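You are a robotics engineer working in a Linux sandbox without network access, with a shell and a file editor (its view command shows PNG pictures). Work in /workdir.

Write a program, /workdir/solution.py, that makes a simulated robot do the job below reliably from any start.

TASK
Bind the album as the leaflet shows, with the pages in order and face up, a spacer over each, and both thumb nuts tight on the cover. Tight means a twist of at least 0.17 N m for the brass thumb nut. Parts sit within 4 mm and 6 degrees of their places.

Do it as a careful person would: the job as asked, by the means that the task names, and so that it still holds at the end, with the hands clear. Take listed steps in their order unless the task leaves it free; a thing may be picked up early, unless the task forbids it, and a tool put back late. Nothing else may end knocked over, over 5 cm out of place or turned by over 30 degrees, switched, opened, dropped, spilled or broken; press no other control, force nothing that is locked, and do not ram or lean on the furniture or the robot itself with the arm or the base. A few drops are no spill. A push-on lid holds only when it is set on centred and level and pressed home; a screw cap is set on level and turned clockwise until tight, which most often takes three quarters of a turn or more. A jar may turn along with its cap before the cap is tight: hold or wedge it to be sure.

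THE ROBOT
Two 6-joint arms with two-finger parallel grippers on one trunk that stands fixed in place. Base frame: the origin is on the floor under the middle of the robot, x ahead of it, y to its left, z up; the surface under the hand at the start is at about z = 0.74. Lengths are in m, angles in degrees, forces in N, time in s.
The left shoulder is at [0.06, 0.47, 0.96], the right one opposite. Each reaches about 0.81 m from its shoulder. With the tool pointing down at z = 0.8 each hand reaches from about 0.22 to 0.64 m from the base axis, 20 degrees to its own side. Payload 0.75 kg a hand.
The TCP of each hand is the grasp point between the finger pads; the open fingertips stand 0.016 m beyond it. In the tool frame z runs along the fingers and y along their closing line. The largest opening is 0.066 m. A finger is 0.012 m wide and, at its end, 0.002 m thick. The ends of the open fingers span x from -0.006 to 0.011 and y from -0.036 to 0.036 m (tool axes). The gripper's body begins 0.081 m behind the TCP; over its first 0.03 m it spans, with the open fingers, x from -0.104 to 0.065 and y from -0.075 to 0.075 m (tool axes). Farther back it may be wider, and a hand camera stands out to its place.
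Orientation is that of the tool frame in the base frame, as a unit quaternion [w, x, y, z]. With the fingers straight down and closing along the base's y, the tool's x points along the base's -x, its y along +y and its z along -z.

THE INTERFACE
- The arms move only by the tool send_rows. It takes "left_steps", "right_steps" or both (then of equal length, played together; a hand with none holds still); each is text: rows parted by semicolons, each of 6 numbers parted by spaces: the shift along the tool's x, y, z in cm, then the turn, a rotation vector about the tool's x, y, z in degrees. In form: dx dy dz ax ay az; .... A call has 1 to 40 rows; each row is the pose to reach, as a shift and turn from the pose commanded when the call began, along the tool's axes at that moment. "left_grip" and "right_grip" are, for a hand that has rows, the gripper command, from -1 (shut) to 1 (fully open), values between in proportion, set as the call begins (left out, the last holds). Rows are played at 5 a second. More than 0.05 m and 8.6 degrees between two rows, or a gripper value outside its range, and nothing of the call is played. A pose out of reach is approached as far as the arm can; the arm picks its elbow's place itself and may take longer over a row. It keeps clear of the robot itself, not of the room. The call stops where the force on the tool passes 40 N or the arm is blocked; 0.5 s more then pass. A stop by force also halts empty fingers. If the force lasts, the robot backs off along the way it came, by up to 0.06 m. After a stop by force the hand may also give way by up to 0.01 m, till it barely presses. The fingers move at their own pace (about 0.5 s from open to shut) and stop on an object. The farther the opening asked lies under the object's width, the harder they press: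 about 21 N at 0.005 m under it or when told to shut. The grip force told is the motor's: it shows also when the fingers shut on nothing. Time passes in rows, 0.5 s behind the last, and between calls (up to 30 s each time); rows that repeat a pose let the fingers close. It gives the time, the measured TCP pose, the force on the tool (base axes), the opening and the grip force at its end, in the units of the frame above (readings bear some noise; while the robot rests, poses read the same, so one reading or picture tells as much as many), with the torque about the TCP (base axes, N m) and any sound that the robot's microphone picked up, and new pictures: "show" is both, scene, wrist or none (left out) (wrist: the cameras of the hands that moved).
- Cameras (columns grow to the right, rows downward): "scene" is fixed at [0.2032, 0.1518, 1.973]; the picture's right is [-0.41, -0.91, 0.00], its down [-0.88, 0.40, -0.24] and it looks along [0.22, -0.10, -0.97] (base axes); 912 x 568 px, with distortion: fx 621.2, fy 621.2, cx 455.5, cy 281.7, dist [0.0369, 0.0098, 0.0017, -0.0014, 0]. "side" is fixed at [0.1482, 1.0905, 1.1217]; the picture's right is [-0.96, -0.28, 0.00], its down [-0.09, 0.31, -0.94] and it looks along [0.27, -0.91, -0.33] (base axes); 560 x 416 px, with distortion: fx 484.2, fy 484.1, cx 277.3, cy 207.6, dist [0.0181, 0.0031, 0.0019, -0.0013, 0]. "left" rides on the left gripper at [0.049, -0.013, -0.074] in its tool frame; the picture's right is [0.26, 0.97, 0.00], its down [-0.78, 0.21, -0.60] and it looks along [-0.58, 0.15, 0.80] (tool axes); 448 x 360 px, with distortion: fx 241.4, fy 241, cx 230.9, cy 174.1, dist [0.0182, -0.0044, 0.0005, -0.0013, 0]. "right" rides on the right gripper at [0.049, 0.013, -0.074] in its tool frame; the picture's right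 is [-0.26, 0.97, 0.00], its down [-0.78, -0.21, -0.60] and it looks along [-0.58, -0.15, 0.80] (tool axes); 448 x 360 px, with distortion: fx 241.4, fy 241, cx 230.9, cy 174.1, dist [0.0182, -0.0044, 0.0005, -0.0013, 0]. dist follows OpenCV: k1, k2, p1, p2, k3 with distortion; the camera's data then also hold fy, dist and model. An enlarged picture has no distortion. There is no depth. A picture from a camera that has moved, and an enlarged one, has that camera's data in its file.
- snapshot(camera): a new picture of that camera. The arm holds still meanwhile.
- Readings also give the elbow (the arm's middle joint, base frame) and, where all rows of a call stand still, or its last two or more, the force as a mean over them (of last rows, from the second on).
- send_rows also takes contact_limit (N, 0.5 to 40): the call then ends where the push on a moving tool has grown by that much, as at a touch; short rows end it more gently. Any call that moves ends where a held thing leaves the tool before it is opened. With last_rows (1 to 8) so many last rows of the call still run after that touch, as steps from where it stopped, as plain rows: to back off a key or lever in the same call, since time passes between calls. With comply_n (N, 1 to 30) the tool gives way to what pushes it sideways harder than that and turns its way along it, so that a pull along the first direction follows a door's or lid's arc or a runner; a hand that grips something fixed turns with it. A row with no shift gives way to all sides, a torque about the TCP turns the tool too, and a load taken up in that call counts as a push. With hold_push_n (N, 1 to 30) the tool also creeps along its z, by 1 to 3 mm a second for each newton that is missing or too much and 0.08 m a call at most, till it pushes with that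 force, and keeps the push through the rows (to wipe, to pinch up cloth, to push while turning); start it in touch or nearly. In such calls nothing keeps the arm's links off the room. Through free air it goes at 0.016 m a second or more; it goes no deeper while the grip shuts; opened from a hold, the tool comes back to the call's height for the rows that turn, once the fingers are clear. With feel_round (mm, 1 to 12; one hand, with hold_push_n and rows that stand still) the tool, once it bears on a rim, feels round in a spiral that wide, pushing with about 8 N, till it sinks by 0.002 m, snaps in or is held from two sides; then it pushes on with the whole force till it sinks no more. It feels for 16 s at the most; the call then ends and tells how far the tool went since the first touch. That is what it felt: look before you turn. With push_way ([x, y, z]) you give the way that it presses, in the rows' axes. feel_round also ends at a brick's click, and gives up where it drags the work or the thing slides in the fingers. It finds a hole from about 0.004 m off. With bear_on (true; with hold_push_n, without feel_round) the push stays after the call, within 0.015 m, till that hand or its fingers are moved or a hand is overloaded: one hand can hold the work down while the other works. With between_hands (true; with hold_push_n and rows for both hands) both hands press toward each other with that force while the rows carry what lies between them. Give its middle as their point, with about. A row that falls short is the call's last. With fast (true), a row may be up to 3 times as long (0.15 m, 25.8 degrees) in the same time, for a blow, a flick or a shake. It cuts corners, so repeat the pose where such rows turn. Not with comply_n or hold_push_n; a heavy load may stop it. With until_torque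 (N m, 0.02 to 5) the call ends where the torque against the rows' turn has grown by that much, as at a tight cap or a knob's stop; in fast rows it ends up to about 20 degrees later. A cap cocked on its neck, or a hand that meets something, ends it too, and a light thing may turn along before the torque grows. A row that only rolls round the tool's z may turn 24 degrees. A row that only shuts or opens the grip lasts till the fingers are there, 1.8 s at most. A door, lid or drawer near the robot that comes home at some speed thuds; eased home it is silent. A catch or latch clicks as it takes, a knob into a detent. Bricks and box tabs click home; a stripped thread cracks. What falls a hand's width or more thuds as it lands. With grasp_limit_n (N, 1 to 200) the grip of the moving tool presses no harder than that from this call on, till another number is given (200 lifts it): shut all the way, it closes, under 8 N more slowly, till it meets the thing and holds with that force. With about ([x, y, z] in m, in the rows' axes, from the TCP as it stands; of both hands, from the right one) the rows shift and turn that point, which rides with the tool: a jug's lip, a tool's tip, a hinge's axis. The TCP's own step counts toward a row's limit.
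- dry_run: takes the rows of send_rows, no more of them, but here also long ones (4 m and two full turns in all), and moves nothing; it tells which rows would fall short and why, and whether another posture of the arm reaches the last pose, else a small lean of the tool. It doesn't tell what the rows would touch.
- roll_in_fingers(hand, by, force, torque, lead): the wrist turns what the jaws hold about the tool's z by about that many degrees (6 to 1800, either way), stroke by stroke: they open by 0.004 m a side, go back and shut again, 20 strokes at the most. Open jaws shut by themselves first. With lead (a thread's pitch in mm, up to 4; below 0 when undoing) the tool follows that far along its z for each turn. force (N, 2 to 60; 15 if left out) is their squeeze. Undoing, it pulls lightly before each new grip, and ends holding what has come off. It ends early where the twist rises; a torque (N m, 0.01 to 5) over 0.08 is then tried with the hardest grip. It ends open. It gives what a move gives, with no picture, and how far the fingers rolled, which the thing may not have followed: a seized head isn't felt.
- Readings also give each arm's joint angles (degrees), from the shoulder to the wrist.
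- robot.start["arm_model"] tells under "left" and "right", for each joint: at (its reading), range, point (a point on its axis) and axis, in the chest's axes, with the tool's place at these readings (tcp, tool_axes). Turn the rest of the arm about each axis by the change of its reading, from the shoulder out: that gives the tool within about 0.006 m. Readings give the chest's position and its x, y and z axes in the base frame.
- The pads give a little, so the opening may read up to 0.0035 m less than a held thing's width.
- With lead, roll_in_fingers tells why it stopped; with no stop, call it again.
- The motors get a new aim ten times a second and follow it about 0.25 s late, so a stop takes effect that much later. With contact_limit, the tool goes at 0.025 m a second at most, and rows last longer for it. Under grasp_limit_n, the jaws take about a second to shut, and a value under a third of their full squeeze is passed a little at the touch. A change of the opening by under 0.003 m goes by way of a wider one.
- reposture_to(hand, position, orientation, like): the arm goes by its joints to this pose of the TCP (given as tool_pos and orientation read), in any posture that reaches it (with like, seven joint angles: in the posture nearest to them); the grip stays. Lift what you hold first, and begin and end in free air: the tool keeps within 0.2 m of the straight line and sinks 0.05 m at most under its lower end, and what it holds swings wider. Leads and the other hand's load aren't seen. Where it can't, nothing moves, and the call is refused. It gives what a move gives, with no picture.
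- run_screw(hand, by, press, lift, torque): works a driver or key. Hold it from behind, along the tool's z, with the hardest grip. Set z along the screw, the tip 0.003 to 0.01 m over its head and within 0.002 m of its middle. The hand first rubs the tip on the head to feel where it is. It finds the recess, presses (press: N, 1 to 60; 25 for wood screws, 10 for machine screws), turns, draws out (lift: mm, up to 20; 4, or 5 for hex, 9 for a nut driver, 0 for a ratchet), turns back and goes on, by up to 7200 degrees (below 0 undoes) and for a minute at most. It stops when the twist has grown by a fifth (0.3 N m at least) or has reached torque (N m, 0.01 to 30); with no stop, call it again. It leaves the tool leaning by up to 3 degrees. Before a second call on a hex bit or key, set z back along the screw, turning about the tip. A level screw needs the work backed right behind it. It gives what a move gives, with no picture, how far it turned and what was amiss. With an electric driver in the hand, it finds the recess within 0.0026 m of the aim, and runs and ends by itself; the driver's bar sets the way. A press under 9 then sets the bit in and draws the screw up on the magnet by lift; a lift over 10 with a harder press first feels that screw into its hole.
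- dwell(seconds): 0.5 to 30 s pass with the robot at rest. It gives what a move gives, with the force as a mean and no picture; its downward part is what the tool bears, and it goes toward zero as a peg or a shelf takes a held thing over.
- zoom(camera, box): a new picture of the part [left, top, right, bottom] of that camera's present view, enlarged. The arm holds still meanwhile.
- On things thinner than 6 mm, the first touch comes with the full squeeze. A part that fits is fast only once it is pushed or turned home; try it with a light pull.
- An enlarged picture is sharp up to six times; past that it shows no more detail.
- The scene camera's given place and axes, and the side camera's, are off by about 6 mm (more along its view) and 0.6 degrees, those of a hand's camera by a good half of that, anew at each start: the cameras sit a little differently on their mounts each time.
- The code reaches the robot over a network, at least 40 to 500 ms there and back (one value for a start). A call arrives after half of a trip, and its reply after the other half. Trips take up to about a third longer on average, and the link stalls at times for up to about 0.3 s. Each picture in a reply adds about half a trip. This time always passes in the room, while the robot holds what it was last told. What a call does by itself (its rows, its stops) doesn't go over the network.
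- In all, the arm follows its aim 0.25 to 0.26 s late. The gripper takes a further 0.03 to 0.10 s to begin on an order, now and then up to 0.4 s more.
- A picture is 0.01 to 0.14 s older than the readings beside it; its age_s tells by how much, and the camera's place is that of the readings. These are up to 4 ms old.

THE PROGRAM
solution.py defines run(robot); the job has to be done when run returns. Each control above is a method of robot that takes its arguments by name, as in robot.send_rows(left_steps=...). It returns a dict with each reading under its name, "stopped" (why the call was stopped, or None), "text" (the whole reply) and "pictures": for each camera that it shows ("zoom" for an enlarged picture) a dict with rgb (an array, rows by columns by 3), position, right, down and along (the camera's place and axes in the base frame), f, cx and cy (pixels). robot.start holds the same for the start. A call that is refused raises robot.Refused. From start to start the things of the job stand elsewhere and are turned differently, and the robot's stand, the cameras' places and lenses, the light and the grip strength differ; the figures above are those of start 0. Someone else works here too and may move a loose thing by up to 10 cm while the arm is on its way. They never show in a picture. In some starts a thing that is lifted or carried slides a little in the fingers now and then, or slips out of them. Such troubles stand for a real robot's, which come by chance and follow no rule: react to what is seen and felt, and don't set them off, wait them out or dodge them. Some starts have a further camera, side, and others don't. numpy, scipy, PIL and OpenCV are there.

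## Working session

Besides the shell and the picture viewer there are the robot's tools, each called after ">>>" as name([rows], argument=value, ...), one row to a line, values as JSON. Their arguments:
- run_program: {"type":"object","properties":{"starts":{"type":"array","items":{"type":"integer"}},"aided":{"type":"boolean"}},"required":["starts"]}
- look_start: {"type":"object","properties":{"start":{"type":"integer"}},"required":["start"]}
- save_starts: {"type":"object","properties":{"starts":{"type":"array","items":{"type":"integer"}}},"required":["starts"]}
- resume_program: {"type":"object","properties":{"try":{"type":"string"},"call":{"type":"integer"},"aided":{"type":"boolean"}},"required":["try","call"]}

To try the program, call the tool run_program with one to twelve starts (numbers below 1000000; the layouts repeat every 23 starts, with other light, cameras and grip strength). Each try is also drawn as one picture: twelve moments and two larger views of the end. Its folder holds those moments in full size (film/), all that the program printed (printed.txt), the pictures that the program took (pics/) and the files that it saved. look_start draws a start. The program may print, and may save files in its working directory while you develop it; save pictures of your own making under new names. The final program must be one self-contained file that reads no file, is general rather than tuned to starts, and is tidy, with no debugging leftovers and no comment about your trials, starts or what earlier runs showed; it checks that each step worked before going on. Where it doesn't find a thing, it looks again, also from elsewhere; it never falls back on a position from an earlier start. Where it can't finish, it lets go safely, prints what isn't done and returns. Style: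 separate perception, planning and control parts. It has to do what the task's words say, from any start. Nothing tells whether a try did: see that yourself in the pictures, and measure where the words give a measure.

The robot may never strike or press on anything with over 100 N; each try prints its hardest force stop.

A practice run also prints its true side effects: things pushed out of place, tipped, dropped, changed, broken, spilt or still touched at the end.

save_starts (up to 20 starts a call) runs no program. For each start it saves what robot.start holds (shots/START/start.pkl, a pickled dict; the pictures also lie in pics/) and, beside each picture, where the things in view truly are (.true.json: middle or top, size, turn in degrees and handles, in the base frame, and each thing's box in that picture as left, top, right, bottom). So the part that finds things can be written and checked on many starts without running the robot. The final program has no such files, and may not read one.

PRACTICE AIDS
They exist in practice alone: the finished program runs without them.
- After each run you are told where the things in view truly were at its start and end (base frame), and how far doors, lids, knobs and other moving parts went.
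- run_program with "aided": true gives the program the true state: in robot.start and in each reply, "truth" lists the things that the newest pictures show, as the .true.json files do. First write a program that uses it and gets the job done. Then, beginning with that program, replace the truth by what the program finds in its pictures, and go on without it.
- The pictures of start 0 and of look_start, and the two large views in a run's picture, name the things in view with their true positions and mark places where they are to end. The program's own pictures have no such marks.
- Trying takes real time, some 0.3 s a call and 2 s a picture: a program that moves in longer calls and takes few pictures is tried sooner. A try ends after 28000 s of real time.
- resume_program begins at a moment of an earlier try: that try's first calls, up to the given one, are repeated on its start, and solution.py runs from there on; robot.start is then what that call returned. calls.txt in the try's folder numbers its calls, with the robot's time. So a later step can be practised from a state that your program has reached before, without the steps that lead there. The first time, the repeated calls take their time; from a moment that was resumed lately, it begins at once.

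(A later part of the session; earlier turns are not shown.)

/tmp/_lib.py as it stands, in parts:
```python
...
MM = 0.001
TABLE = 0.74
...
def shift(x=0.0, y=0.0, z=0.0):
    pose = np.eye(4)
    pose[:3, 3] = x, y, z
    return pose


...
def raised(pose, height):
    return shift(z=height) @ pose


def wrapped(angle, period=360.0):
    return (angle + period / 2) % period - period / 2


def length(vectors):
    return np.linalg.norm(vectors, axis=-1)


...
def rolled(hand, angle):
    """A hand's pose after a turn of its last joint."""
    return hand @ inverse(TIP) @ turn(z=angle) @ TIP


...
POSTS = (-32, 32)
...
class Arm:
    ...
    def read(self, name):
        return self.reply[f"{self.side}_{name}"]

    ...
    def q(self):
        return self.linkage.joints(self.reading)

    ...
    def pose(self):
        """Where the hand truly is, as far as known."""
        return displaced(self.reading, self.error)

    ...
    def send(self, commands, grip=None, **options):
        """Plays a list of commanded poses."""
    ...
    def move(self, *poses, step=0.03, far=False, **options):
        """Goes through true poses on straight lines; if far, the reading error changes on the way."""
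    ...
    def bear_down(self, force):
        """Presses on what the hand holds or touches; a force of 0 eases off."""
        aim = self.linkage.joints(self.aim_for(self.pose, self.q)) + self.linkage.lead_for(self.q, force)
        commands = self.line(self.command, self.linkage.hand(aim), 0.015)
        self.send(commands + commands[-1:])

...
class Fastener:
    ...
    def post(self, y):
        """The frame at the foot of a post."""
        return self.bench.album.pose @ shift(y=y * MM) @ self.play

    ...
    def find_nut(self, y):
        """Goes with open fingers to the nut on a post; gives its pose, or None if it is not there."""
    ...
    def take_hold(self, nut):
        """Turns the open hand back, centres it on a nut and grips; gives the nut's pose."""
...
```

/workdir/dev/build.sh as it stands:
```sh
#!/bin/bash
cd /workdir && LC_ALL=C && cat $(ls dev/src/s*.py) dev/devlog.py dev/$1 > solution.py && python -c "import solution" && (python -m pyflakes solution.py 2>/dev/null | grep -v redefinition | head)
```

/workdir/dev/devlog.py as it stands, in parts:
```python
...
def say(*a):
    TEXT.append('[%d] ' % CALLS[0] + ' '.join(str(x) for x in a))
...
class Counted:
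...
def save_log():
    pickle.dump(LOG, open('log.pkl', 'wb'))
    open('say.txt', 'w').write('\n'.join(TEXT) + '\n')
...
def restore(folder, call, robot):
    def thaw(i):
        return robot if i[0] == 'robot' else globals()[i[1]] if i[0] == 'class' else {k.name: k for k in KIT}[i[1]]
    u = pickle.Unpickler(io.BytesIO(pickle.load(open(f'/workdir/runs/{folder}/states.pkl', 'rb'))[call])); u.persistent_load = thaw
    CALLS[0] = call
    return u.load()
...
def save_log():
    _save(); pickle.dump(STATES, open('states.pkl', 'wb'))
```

```bash
cd /workdir; for s in 48 59 60 61; do echo "== $s"; grep -B7 -A3 TROUBLE runs/044_start$s/say.txt | cut -c1-170; done; ls runs/044_start48; tail -5 runs/044_start48/printed.txt | cut -c1-600
```

```text
== 48
[648]   miss [-7.1  4.6 -0.3 -0.6  0.2  0. ]
[649] regrip share 0.93 [-0.  -0.2 -0.2]
[649]   miss [ 0.4  0.2 -0.7  0.2 -0.1  0. ]
[651] gripped 0.0214
[653] stopped right stopped in row 2 (right hand): the torque grew by the amount asked; the commanded pose is now the measured one []
[653] stroke 0.12 True 6 [-0.1, -0.7, 11.7] 0.0178 [0.08, -0.16, -0.2] z 70.4 -0.1 -1.4 -0.4
[655] regrip share 0.46 [-4.2 -3.4  0. ]
[655] TROUBLE checking a nut the nut is not on its post 
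[660] map album 0.74 [-8.1 -2.2 -0.1  0.   0.   3. ]
[660] map 0 of 0 []
[661] cover share 0.81 [-0.6 -0.3  0.6 -0.  -0.2 -0.1]
== 59
[690]   miss [ 0.3 -1.2  0.5  0.1 -0.1  0. ]
[691] regrip share 0.97 [ 0.1 -0.1  0.3]
[691]   miss [ 0.7 -0.   0.4  0.1  0.2 -0. ]
[693] gripped 0.023
[695] stopped right stopped in row 3 (right hand): the torque grew by the amount asked; the commanded pose is now the measured one []
[695] stroke 0.12 True 28 [-1.1, -0.1, 14.5] 0.0224 [0.05, -0.02, -0.15] z 69.6 -0.3 -4.8 -0.2
[697] regrip share 0.28 [ 1.2 -3.6  0. ]
[697] TROUBLE checking a nut the nut is not on its post 
[702] map album 0.73 [ 3.2  7.9  1.4  0.   0.  -2. ]
[702] map 0 of 0 []
[703] cover share 0.76 [-0.5  0.7 -1.2  0.  -0.5  0.2]
== 60
[392] move nut right tilt 0  [ 0.313 -0.03 ] -> None
[395] look right nut grid True quality 1.73 moved [-3.2  3.8 -0.1  0.  -0.   0. ] err [1.2 0.7 3.4 0.2]
[396] look right nut grid True quality 1.63 moved [-0.9  0.3 -0.   0.  -0.  -0.1] err [ 1.4  0.4  3.3 -0. ]
[396] collar 0.10
[398] grasp off [ 1.5  1.   2.6  0.5 -0.   0.1]
[399] closed 0.0213 28.7 off [ 1.2 -0.7 -0.1 -0.1 -0.2  0.2]
[400] stopped right stopped in row 11 (right hand): the held thing left the tool; the commanded pose is now the measured one []
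[400] TROUBLE fastening a nut the right arm was stopped in row 11 (right hand): the held thing left the tool; the commanded pose is now the measured one 
[405] find lost nut quality 1.67 [  11.6  114.5 -113.5    0.1   -0.    13.8] z -0.0 lean 0.0
[407] map album 0.87 [-2.9  1.   0.   0.   0.  -0.1]
[407] map 2 of 2 []
[407] move nut right tilt 0  [ 0.361 -0.063] -> None
[409] look right nut grid True quality 1.75 moved [-2.4  3.2 -0.1  0.  -0.  -0. ] err [1.3 1.  3.3 0.1]
[410] look right nut grid True quality 1.54 moved [-0.8 -0.1 -0.1  0.  -0.   0.1] err [ 1.3  1.   3.2 -0.1]
[410] collar 2.53
[411] stopped right sent out of reach [" the arm can: row 17 (row 17: the arm would meet the robot's body; short by 0.004 m and 0.0 degrees)"]
[411] TROUBLE fastening a nut the right arm was sent out of reach 
[416] map album 0.87 [-2.7  2.   0.   0.   0.  -0.1]
[416] map 2 of 2 []
[416] move nut right tilt 0  [ 0.361 -0.064] -> None
== 61
[347] map album 0.75 [-2.9 -0.1  0.   0.   0.   0.3]
[347] map 4 of 4 []
[347] move spacer left tilt -40 rough [0.627 0.066] -> (array([ 0.402, -0.13 ]), -150)
[349] look left spacer grid True quality 1.63 moved [-2.2  0.5  0.4 -0.1 -0.1 -0.1] err [ 2.5 -0.2 -1.7 -0.3]
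[350] look left spacer grid True quality 1.55 moved [-0.3  0.4 -0.   0.1  0.  -0. ] err [ 2.3 -0.3 -1.5 -0.4]
[352] grasp off [ 3.   2.   2.2 -0.1 -0.5  0.3]
[353] closed 0.0 23.8 off [ 4.3 -2.5  9.4 -0.6 -0.8  0.1]
[353] TROUBLE threading the spacer the fingers missed the spacer 
[359] map album 0.76 [-2.9 -0.1  0.   0.   0.   0.3]
[359] map 4 of 4 []
[359] move spacer left tilt -40 rough [0.636 0.062] -> (array([ 0.342, -0.09 ]), -15)
calls.txt
film
film.png
log.pkl
pics
printed.txt
say.txt
solution.py
states.pkl
While checking a nut: the nut is not on its post
The album is bound.
```

```bash
cd /workdir; grep -B2 -A3 SWEEP runs/044_start51/say.txt | grep -v settle | cut -c1-130 | sed -n 1,40p; for s in 48 59 51; do echo == $s; grep "stroke" runs/044_start$s/say.txt | grep -v "0.12 False" | cut -c1-150; done
```

```text
[148] sight spacer share 0.99 0.85 rel [-0.9  0.  67.5 -0.2 -0.1 -0.2] surprise [-0.4 -0.4 -0.2 -0.2 -0.2 -0. ] album [0.1 0.4 0.1
[150] sight spacer share 0.99 0.85 rel [-1.1 -0.  65.6 -0.8 -0.  -0.1] surprise [ 0.2  0.   0.3 -0.8 -0.  -0. ] album [ 0.1  0.1 -
[150] SWEEP [-1.2 -0. ]
[152] sight spacer share 0.98 0.91 rel [ 0.2  0.5 63.6 -2.4  0.   0.1] surprise [ 0.1 -0.2  0.  -2.4  0.  -0. ] album [-0.   0.1 -
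[152] SWEEP [0.2 0.5]
[154] sight spacer share 0.95 0.90 rel [-0.7 -0.3 61.5  0.  -0.  -0.1] surprise [-0.5 -0.1  0.1 -0.1 -0.   0. ] album [ 0.  0.  0.
[156] sight spacer share 0.95 0.82 rel [-0.4  0.2 30.3  0.8  0.9  0.1] surprise [ 2.2 -1.9 -0.3 -0.2  0.1  0.1] album [ 1.5  2.7  
[160] sight spacer share 0.93 0.86 rel [ 0.4 -0.  18.3  0.   0.  -0.1] surprise [ 0.4 -0.   0.3  0.   0.  -0.1] album [-2.4 -2.3 -
--
[324] sight spacer share 0.99 0.79 rel [-1.   0.3 69.1  0.1 -0.1 -0.1] surprise [ 0.1 -0.1  0.2 -0.   0.   0.1] album [ 0.2  0.5 -
[326] sight spacer share 0.99 0.79 rel [-1.   0.4 66.2  0.   0.3  0. ] surprise [ 0.1 -0.3  0.1  0.1  0.  -0. ] album [ 0.3  0.3 -
[326] SWEEP [-1.   0.4]
[328] sight spacer share 0.99 0.78 rel [-1.   0.3 66.3  0.   0.4  0.1] surprise [ 0.1 -0.2  0.  -0.  -0.1  0.1] album [ 0.1  0.2  
[328] SWEEP [-1.1  0.3]
[330] sight spacer share 0.99 0.78 rel [-0.9  0.4 66.   0.5  0.2  0.2] surprise [-0.   0.  -0.1  0.3 -0.1  0. ] album [ 0.2  0.   
[330] SWEEP [-1.   0.4]
[332] sight spacer share 1.00 0.77 rel [-0.8  0.5 65.9  0.9  0.5  0.4] surprise [ 0.  -0.2  0.1  0.5  0.   0. ] album [ 0.  -0.1 -
[332] SWEEP [-1.   0.5]
[334] sight spacer share 1.00 0.78 rel [-0.8  0.5 66.1  0.6  0.5  0.1] surprise [-0.   0.   0.1  0.  -0.1  0. ] album [ 0.  0.  0.
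[334] SWEEP [-0.9  0.5]
[336] sight spacer share 1.00 0.79 rel [-0.8  0.5 66.   0.7  0.5  0.2] surprise [ 0.  -0.1 -0.   0.1  0.   0. ] album [ 0.1 -0.   
[338] sight spacer share 0.99 0.81 rel [-1.6  3.1 78.4  0.2 -0.2 -0.2] surprise [-1.7  1.9 -0.4  0.2 -0.1 -0.3] album [-1.6 -1.8  
--
[424] sight spacer share 1.00 0.84 rel [-1.  -0.8 68.2 -0.  -0.  -0.1] surprise [-0.5 -0.1  0.3 -0.1 -0.1  0. ] album [ 0.4 -0.1 -
[426] sight spacer share 1.00 0.81 rel [-1.5 -0.4 66.1 -1.5  0.  -0. ] surprise [-0.1 -0.3  0.6 -1.6 -0.1 -0.2] album [ 0.2  0.  -
[426] SWEEP [-1.5 -0.4]
[428] sight spacer share 0.97 0.83 rel [ 0.  -0.1 62.9 -3.1  0.3 -0. ] surprise [-0.1 -0.5 -0.3 -3.3 -0.   0.1] album [-0.1  0.2  
[428] SWEEP [ 0.  -0.1]
[430] sight spacer share 0.95 0.84 rel [-1.   0.8 61.3 -0.1  0.1  0.1] surprise [-0.1  0.4  0.1  0.1  0.   0. ] album [-0.1  0.1  
[434] sight spacer share 0.96 0.82 rel [-0.5  0.4 51.   0.1 -0.  -0.2] surprise [-0.5  0.4  0.   0.1 -0.  -0.2] album [ 0.2  0.1 -
[434] CHECKPOINT threading the cover
== 48
[506] stroke 0.12 True 245 [3.1, 4.2, 10.2] 0.0214 [0.08, -0.07, -0.23] z 70.3 -0.9 -2.1 -0.8
[514] stroke 0.24 True 30 [-0.2, 1.1, 14.3] 0.0215 [0.07, -0.12, -0.19] z 71.4 -0.1 -3.0 2.1
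[605] stroke 0.12 True 209 [-2.5, -1.8, 12.2] 0.0216 [-0.05, 0.04, -0.29] z 73.0 -0.1 -4.1 -0.2
[614] stroke 0.24 True 40 [-1.7, -2.6, 13.6] 0.0214 [-0.12, 0.01, -0.13] z 71.7 -0.3 -4.8 1.5
[625] stroke 0.24 True 35 [0.3, -0.7, 12.1] 0.0214 [0.02, -0.07, -0.15] z 69.8 -0.2 -4.5 1.3
[633] stroke 0.24 True 45 [-1.2, -0.6, 14.0] 0.0215 [0.0, -0.12, -0.13] z 69.6 -0.6 -4.4 0.9
[645] stroke 0.24 False 63 [-0.7, -1.6, 12.9] 0.0226 [0.16, -0.27, 0.36] z 71.8 0.0 -4.6 5.4
[653] stroke 0.12 True 6 [-0.1, -0.7, 11.7] 0.0178 [0.08, -0.16, -0.2] z 70.4 -0.1 -1.4 -0.4
[671] stroke 0.24 True 45 [2.7, 2.3, 12.2] 0.0203 [-0.37, 0.07, -0.42] z 70.3 -0.5 -1.7 2.1
[678] stroke 0.24 True 7 [0.5, 1.2, 14.5] 0.0216 [0.09, -0.13, 0.04] z 72.0 -0.1 -1.7 0.1
== 59
[566] stroke 0.12 True 209 [0.5, 2.3, 11.4] 0.0215 [-0.07, 0.04, -0.18] z 69.3 -0.1 -2.9 -0.6
[573] stroke 0.24 True 38 [1.4, 1.6, 13.3] 0.0215 [0.18, -0.1, -0.19] z 69.4 -0.0 -3.9 0.3
[667] stroke 0.12 True 207 [-2.3, -1.3, 11.6] 0.0228 [0.02, 0.09, -0.17] z 72.1 -1.4 -3.6 -0.2
[676] stroke 0.24 True 19 [-1.0, -0.1, 13.3] 0.0217 [0.11, -0.12, -0.12] z 71.9 0.0 -2.5 0.3
[686] stroke 0.24 False 63 [0.9, 1.0, 14.2] 0.0215 [0.02, 0.01, 0.28] z 69.0 0.1 -4.4 5.2
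[695] stroke 0.12 True 28 [-1.1, -0.1, 14.5] 0.0224 [0.05, -0.02, -0.15] z 69.6 -0.3 -4.8 -0.2
[712] stroke 0.24 True 23 [1.3, 0.7, 11.5] 0.0217 [-0.06, -0.02, -0.13] z 69.2 0.1 -2.8 1.9
[718] stroke 0.24 True 26 [1.2, 0.6, 12.6] 0.0217 [0.04, -0.02, -0.04] z 69.6 0.1 -3.0 1.1
[730] stroke 0.24 True 30 [-0.9, -0.7, 12.2] 0.0215 [-0.02, -0.08, -0.17] z 71.1 0.1 -3.6 0.7
[736] stroke 0.24 True 34 [-3.0, -2.1, 12.5] 0.0217 [0.01, -0.11, -0.18] z 71.0 -0.4 -4.7 1.4
== 51
[543] stroke 0.12 True 215 [2.2, 2.5, 13.3] 0.0224 [-0.06, 0.05, -0.13] z 70.8 -0.4 -1.0 -0.2
[551] stroke 0.24 True 31 [1.1, 2.2, 12.1] 0.0213 [0.17, -0.1, -0.14] z 69.4 -0.3 -3.1 -0.3
[634] stroke 0.12 True 222 [-3.1, -2.6, 13.9] 0.0219 [-0.01, -0.06, 0.07] z 72.6 -0.4 -0.7 1.1
[640] stroke 0.24 True 59 [-0.9, -0.6, 13.3] 0.0204 [-0.14, -0.05, -0.37] z 71.8 -0.5 -1.4 3.6
[650] stroke 0.24 True 35 [2.2, 2.9, 12.9] 0.0213 [0.03, -0.06, -0.16] z 70.0 -0.5 -3.9 0.8
[658] stroke 0.24 True 42 [0.3, 0.1, 14.3] 0.0212 [0.12, -0.01, -0.12] z 70.3 -0.4 -3.9 1.4
[670] stroke 0.24 True 17 [1.0, 0.6, 14.1] 0.0213 [-0.03, 0.09, -0.08] z 71.6 -0.3 -3.2 2.5
[677] stroke 0.24 True 17 [-0.8, -0.3, 15.5] 0.0213 [-0.05, 0.1, -0.07] z 70.7 -0.5 -3.4 2.1
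```

```bash
cd /workdir/dev; ls -t *.py *.md *.txt 2>/dev/null | tr '\n' ' '; echo; for f in x5.py x6.py x7.py x9.py f3.py f4.py; do echo "--- $f"; head -c 900 $f; done
```

```text
g9.py g8.py g7.py g6.py g5.py x12.py g4.py g3.py g2.py g1.py f5.py f4.py f3.py x11.py f2.py f1.py d9.py x10.py d8.py d7.py d6.py d5.py x9.py d4.py d3.py d2.py d1.py x8.py x7.py x6.py ed.py c3.py simplan.py c2.py c1.py x5.py x4.py b9.py x3.py b5.py b8.py b7.py b6.py b4.py b3.py devlog.py b2.py x2.py b1.py lib.py a23.py a22.py a21.py a20.py a19.py a18.py a17.py x1.py a15.py a16.py a14.py a13.py a12.py layouts.py e9.py e8.py gridlib.py explib.py e7.py e6.py e5.py e4.py e3.py plot.py e2.py e1.py 
--- x5.py

def run(robot):
    robot = Counted(robot); t0 = time.time()
    try:
        B = Bench(robot); B.set_up()
        note('mounts', mounts={s: a.mount for s, a in B.arms.items()})
        if 'side' in robot.start['pictures']: note('side', pic=robot.snapshot(camera='side')['pictures']['side'])
    except Exception:
        say(traceback.format_exc())
    say('real', t0, time.time() - t0)
    save_log()
--- x6.py


def run(robot):
    robot = Counted(robot); t0 = time.time()
    try:
        B = Bench(robot); B.set_up(); P = B.planner
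        far = lambda t: -min(length(t.middle[:2] - l.shoulder[:2]) for l in LINKAGES.values()) - 0.05 * abs(np.sin(np.radians(yaw_of(t.pose) + 90 - 20)))
        for t in sorted([t for t in P.things if t.kind is SPACER], key=far)[:3]:
            for _ in range(3):
                try:
                    m = P.first_move(t)
                    if m is None: say('no move', t.middle); break
                    say("move", m.thing.kind.name, m.side, "tilt", m.grasp.tilt, round(m.grasp.width / MM), np.round(m.thing.middle[:2], 3), "->", np.round(m.pose[:2, 3], 3), round(yaw_of(m.pose)))
                    if B.pick(m) is None: continue
                    B.place(m.pose); break
                except Trouble as e:
                    say('TROUBLE', e); B.stand_down()
--- x7.py


def run(robot):
    robot = Counted(robot); t0 = time.time()
    try:
        B = Bench(robot); B.set_up(); P = B.planner
        def nearest(t): return min(LINKAGES, key=lambda s: length(t.middle[:2] - LINKAGES[s].shoulder[:2]))
        far = lambda t: -min(length(t.middle[:2] - l.shoulder[:2]) for l in LINKAGES.values()) - 0.05 * abs(np.sin(np.radians(yaw_of(t.pose) + 90 - 20)))
        for kind, local, tilt, deep in ((SPACER, (0, 0, 9), -38, 0), (SPACER, (0, 0, 9), -38, 14), (PAGES[2], (40, 0, 2), -26, 0), (NUT, (0, 0, 12), -33, 0)):
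            t = sorted([t for t in P.things if t.kind is kind], key=far)[0]
            side = nearest(t); A = B.arms[side]; B.park(*[s for s in LINKAGES if s != side])
            def hand():
                p = carry(t.pose, np.array(local) * MM); d = p - A.linkage.shoulder
                return shift(*p) @ turn(z=np.degrees(np.arctan2(d[1], d[0])) +--- x9.py


def run(robot):
    arm = Arm(robot, 'right'); out = []
    other = Arm(robot, 'left'); other.reposture(berth('left'))
    arm.reposture(shift(0.35, -0.2, 0.92) @ DOWN)
    for y, x, yaw, tilt in itertools.product((-0.42, -0.17, 0.02), (0.19, 0.22, 0.25, 0.28), range(0, 360, 30), (0, 18)):
        hand = shift(x, y, TABLE) @ turn(z=yaw) @ turn(y=tilt) @ DOWN
        if arm.linkage.slack(arm.linkage.joints(hand)) < 3: continue
        poses = arm.linkage.swing(arm.command, raised(hand, 0.13), 0.2)[1:]
        poses = poses[::max(1, len(poses) // 5)][:6] + [raised(hand, 0.13)]
        lead = len(poses)
        poses += [raised(hand, h) for h in np.arange(0.124, -0.001, -0.004)]
        steps = [TIP @ inverse(arm.command) @ pose @ inverse(TIP) for pose in poses]
        text = "; ".join(" ".join(f"{v:.4f}" for v in np.r_[100 * place_of(s), turn_of(s)]) for s in steps)
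        try: r = rob--- f3.py
"""f3.py run:start:call ... : 'fallen' and 'look' views, cropped round the thing"""
from lib import *
import sys
out=[]
for a in sys.argv[1:]:
    run,s,c=map(int,a.split(':'));n=0;truth=None
    for tag,d in load(run,s):
        if tag=='call': n+=1;truth=d['reply'].get('truth') or truth;continue
        if n==c and tag in('fallen','look'):
            v=V(d['view']);k=KIND[d['kind']];m=carry(d['pose'],k.middle);u=v.project(m);r=int(1.6*(k.radius+.012)*241/length(v.eye-m));sc=200/r
            im=overlay(v,k.outline,d['pose'],sc);im=cv2.getRectSubPix(im,(400,400),tuple(map(float,u*sc)))
            t=min((t for t in truth if k.name.split()[0] in t['name']),key=lambda t:length(np.array(t['centre'])-m))
            cv2.putText(im,f"{s}:{c} z{t['centre'][2]} t{t.get('tilt')}",(5,20),0,.6,(0,255,255),2);out.append(im)
out+=[0*out[0]]*(-len(out)%4)
cv2.imwrite('/tmp/a.png',np.vstack([np.hsta--- f4.py
# refit all logged 'fallen' views; compare with the truth
from lib import *
import sys
for f in sorted(sum((glob.glob(f'../runs/{int(r):03d}_*/log.pkl') for r in sys.argv[1:]),[])):
    n=0;truth=None
    for tag,d in pickle.load(open(f,'rb')):
        if tag=='call': n+=1;truth=d['reply'].get('truth') or truth;continue
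        if tag=='fallen':
            v=V(d['view']);k=KIND[d['kind']]
            if k.radius>.06 and os.environ.get('SMALL'): continue
            others=[Thing(KIND[o[0]],o[1]) for o in d['others']]
            others[-1].top=level_of(d['count']) if others[-1].kind is BACK else others[-1].top
            p,q=spot_fallen(v,k,resting_poses(k,carry(d['before'],k.middle),others),.08)
            m=carry(p,k.middle+k.height/2*UP)
            t=min((t for t in truth if k.name.split()[0] in t['name']),key=lambda t:length(np.array(t['centre'])-m))
            print(f[8:-8],n,k
```

```bash
cd /workdir; grep CHECKPOINT runs/044_start58/say.txt | tail -4; tail -12 runs/044_start58/say.txt | cut -c1-150; cat > dev/x13.py <<'EOF'


def run(robot):
    robot = Counted(robot); t0 = time.time()
    try:
        bench, steps = restore('044_start58', CALL, robot)
        F = steps[0][1].func.__self__; arm = F.arm
        def state(tag):
            T = arm.reply['truth']; p = arm.pose[:2, 3]
            cov = [t for t in T if 'cover' in t['name']]; N = [t for t in T if 'nut' in t['name'] and length(np.array(t['centre'][:2]) - p) < .025]
            say(tag, 'q6 %.1f' % arm.q[5], 'Mz', arm.read('moment')[2], 'Fz', arm.read('force')[2], 'z %.1f' % ((arm.pose[2, 3] - TABLE) / MM), 'op', arm.read('opening'), 'nut-cover', N and cov and wrapped(N[0]['yaw'] - cov[0]['yaw']), 'cover', cov and cov[0]['yaw'])
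        for y in POSTS[:1]:
            nut = F.find_nut(y); nut = F.post(y) @ shift(z=F.SEATED + 1.5 * MM)
            F.STROKE = 0
            for way, n, step in ((-1, 14, 5), (1, 22, 4), (-1, 8, 5)):
                nut = F.take_hold(nut); z = arm.pose[2, 3]
                arm.bear_down(7.0)
                for i in range(n):
                    arm.send([rolled(arm.command, way * step)], show='wrist'); state('EXP %d' % way)
                hand = arm.pose; arm.move(hand, hand, raised(hand, z - hand[2, 3]), grip=F.OPEN)
    except Exception:
        say(traceback.format_exc()); print(traceback.format_exc()[-600:])
    say('real', time.time() - t0)
    save_log()
EOF
```

```text
[374] CHECKPOINT fastening a nut
[460] CHECKPOINT fastening a nut
[556] CHECKPOINT checking a nut
[572] CHECKPOINT checking a nut
[576]   miss [-2.6  3.2 19.2 -0.1 -0.3 -0. ]
[577] regrip share 0.92 [ 0.7 -0.2 -0.2]
[577]   miss [ 0.2  0.1 -0.1  0.2 -0.   0. ]
[579] gripped 0.0229
[581] stopped right stopped in row 9 (right hand): the torque grew by the amount asked; the commanded pose is now the measured one []
[581] stroke 0.24 True 27 [-0.6, -0.7, 11.7] 0.0212 [0.09, -0.11, -0.17] z 71.7 -0.3 -2.8 0.0
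[583] regrip share 0.95 [-0.7  0.3 -0.2]
[583]   miss [-0.7 -0.1 -1.  -0.   0.2  0. ]
[585] gripped 0.0229
[587] stopped right stopped in row 9 (right hand): the torque grew by the amount asked; the commanded pose is now the measured one []
[587] stroke 0.24 True 28 [-0.8, 0.1, 14.2] 0.0212 [-0.02, 0.12, -0.19] z 71.0 -0.4 -3.1 2.3
[591] real 1777.5102469921112
```

```bash
cd /workdir; sed -i 's/CALL, robot)/572, robot); steps[0][1]()/' dev/x13.py; dev/build.sh x13.py; grep -n "572\b" runs/044_start58/calls.txt | head -3 | cut -c1-150
```

```text
572:572 1379.5 s send_rows
```

>>> resume_program(try="044_start58", call=572, aided=true)

```text
start 58: the program ran to its end; ended at 1519 s after 86 calls; force stops 0; side effects: none; picture: runs/045_start58/film.png
truly, at the start (base frame, m): album back middle [0.492, -0.018, 0.777], turned -91.0 degrees; orange album page middle [0.36, 0.201, 0.745], turned -2.0 degrees; album spacer middle [0.349, 0.041, 0.744], turned -97.0 degrees; green album page middle [0.369, -0.262, 0.745], turned -105.0 degrees; album spacer middle [0.612, -0.262, 0.744], turned -108.0 degrees; purple album page middle [0.613, 0.383, 0.745], turned -133.0 degrees; album spacer middle [0.618, -0.407, 0.744], turned -118.0 degrees; yellow album page middle [0.375, 0.384, 0.745], turned -90.0 degrees; album spacer middle [0.519, -0.19, 0.744], turned 93.0 degrees; pink album page middle [0.535, 0.173, 0.745], turned -96.0 degrees; album spacer middle [0.513, -0.544, 0.744], turned 174.0 degrees; album cover middle [0.37, -0.541, 0.747], turned -107.0 degrees; brass thumb nut middle [0.39, -0.045, 0.746], turned -147.0 degrees; brass thumb nut middle [0.311, 0.096, 0.746], turned -170.0 degrees
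truly, at the end (base frame, m): album back middle [0.395, -0.263, 0.777], turned -54.0 degrees; orange album page middle [0.399, -0.268, 0.75], turned -54.0 degrees; album spacer middle [0.358, -0.213, 0.784], turned 126.0 degrees; green album page middle [0.399, -0.269, 0.761], turned -54.0 degrees; album spacer middle [0.358, -0.213, 0.795], turned 127.0 degrees; purple album page middle [0.399, -0.269, 0.772], turned -54.0 degrees; album spacer middle [0.358, -0.214, 0.773], turned 126.0 degrees; yellow album page middle [0.398, -0.269, 0.783], turned -54.0 degrees; album spacer middle [0.357, -0.213, 0.762], turned -54.0 degrees; pink album page middle [0.399, -0.268, 0.794], turned -53.0 degrees; album spacer middle [0.358, -0.213, 0.751], turned -54.0 degrees; album cover middle [0.394, -0.263, 0.807], turned -54.0 degrees; brass thumb nut middle [0.332, -0.232, 0.811], turned 144.0 degrees; brass thumb nut middle [0.384, -0.195, 0.811], turned -171.0 degrees
```

```bash
cd /workdir; grep "EXP" runs/045_start58/say.txt | sed 's/EXP//; s/nut-cover/n-c/' | cut -c6-110
```

```text
  -1 q6 -6.6 Mz -0.18 Fz 8.6 z 72.2 op 0.0229 n-c -173.0 cover -53.0
  -1 q6 -11.5 Mz -0.2 Fz 6.3 z 71.8 op 0.0226 n-c -173.0 cover -53.0
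  -1 q6 -17.1 Mz 0.0 Fz 7.6 z 71.5 op 0.022 n-c -173.0 cover -53.0
  -1 q6 -22.3 Mz -0.08 Fz 7.9 z 71.2 op 0.0212 n-c -173.0 cover -53.0
  -1 q6 -26.1 Mz -0.27 Fz 6.2 z 71.1 op 0.0212 n-c -173.0 cover -53.0
  -1 q6 -31.7 Mz -0.27 Fz 6.1 z 71.0 op 0.0212 n-c -169.0 cover -53.0
  -1 q6 -36.0 Mz -0.24 Fz 6.6 z 71.0 op 0.0212 n-c -164.0 cover -53.0
  -1 q6 -41.7 Mz -0.17 Fz 6.2 z 71.0 op 0.0212 n-c -159.0 cover -53.0
  -1 q6 -46.9 Mz -0.14 Fz 7.0 z 70.9 op 0.0212 n-c -154.0 cover -53.0
  -1 q6 -52.2 Mz -0.13 Fz 6.4 z 71.0 op 0.0212 n-c -148.0 cover -53.0
  -1 q6 -56.4 Mz -0.19 Fz 6.8 z 70.9 op 0.0212 n-c -144.0 cover -53.0
  -1 q6 -61.8 Mz -0.11 Fz 5.8 z 70.9 op 0.0212 n-c -139.0 cover -53.0
  -1 q6 -66.7 Mz -0.07 Fz 6.5 z 70.9 op 0.0212 n-c -134.0 cover -53.0
  -1 q6 -71.9 Mz -0.03 Fz 5.6 z 70.9 op 0.0212 n-c -129.0 cover -53.0
  1 q6 2.2 Mz 0.13 Fz 6.1 z 71.9 op 0.0229 n-c -132.0 cover -53.0
  1 q6 5.8 Mz 0.15 Fz 10.3 z 71.8 op 0.0229 n-c -135.0 cover -53.0
  1 q6 9.9 Mz 0.16 Fz 7.1 z 71.8 op 0.0229 n-c -140.0 cover -53.0
  1 q6 14.2 Mz 0.18 Fz 5.4 z 71.9 op 0.0229 n-c -144.0 cover -53.0
  1 q6 17.9 Mz 0.18 Fz 8.2 z 71.9 op 0.0229 n-c -147.0 cover -53.0
  1 q6 22.1 Mz 0.25 Fz 9.8 z 71.8 op 0.0229 n-c -151.0 cover -53.0
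  1 q6 25.4 Mz 0.25 Fz 5.9 z 71.9 op 0.0229 n-c -154.0 cover -53.0
  1 q6 30.1 Mz 0.08 Fz 8.1 z 71.6 op 0.0223 n-c -155.0 cover -53.0
  1 q6 34.0 Mz 0.13 Fz 7.5 z 71.8 op 0.022 n-c -155.0 cover -53.0
  1 q6 37.6 Mz 0.15 Fz 8.6 z 71.7 op 0.0215 n-c -155.0 cover -53.0
  1 q6 41.4 Mz 0.21 Fz 7.7 z 71.5 op 0.0212 n-c -155.0 cover -53.0
  1 q6 45.3 Mz 0.21 Fz 7.9 z 71.4 op 0.0212 n-c -156.0 cover -53.0
  1 q6 49.5 Mz 0.2 Fz 7.3 z 71.3 op 0.0212 n-c -159.0 cover -53.0
  1 q6 53.7 Mz 0.2 Fz 4.9 z 71.3 op 0.0212 n-c -162.0 cover -53.0
  1 q6 57.7 Mz 0.24 Fz 6.8 z 71.2 op 0.0212 n-c -165.0 cover -53.0
  1 q6 61.4 Mz 0.32 Fz 9.1 z 71.1 op 0.0212 n-c -167.0 cover -53.0
  1 q6 65.6 Mz 0.31 Fz 4.4 z 71.1 op 0.0212 n-c -171.0 cover -53.0
  1 q6 69.5 Mz 0.31 Fz 6.0 z 71.1 op 0.0212 n-c -172.0 cover -54.0
  1 q6 74.0 Mz 0.35 Fz 5.3 z 71.0 op 0.0212 n-c -174.0 cover -54.0
  1 q6 77.8 Mz 0.32 Fz 7.0 z 70.9 op 0.0215 n-c -174.0 cover -54.0
  1 q6 81.8 Mz 0.23 Fz 5.2 z 70.9 op 0.0212 n-c -175.0 cover -54.0
  1 q6 85.7 Mz 0.31 Fz 3.7 z 70.9 op 0.0209 n-c -178.0 cover -54.0
  -1 q6 -5.5 Mz -0.12 Fz 7.3 z 72.2 op 0.0226 n-c -178.0 cover -54.0
  -1 q6 -11.1 Mz -0.03 Fz 9.4 z 71.9 op 0.0217 n-c -178.0 cover -54.0
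  -1 q6 -16.2 Mz -0.08 Fz 8.4 z 71.7 op 0.0212 n-c -178.0 cover -54.0
  -1 q6 -20.7 Mz -0.2 Fz 6.9 z 71.5 op 0.0212 n-c -178.0 cover -54.0
  -1 q6 -25.5 Mz -0.33 Fz 7.8 z 71.4 op 0.0212 n-c -176.0 cover -54.0
  -1 q6 -30.0 Mz -0.35 Fz 7.2 z 71.4 op 0.0212 n-c -172.0 cover -54.0
  -1 q6 -35.9 Mz -0.2 Fz 4.9 z 71.3 op 0.0212 n-c -167.0 cover -54.0
  -1 q6 -40.5 Mz -0.26 Fz 6.1 z 71.3 op 0.0212 n-c -162.0 cover -54.0
```

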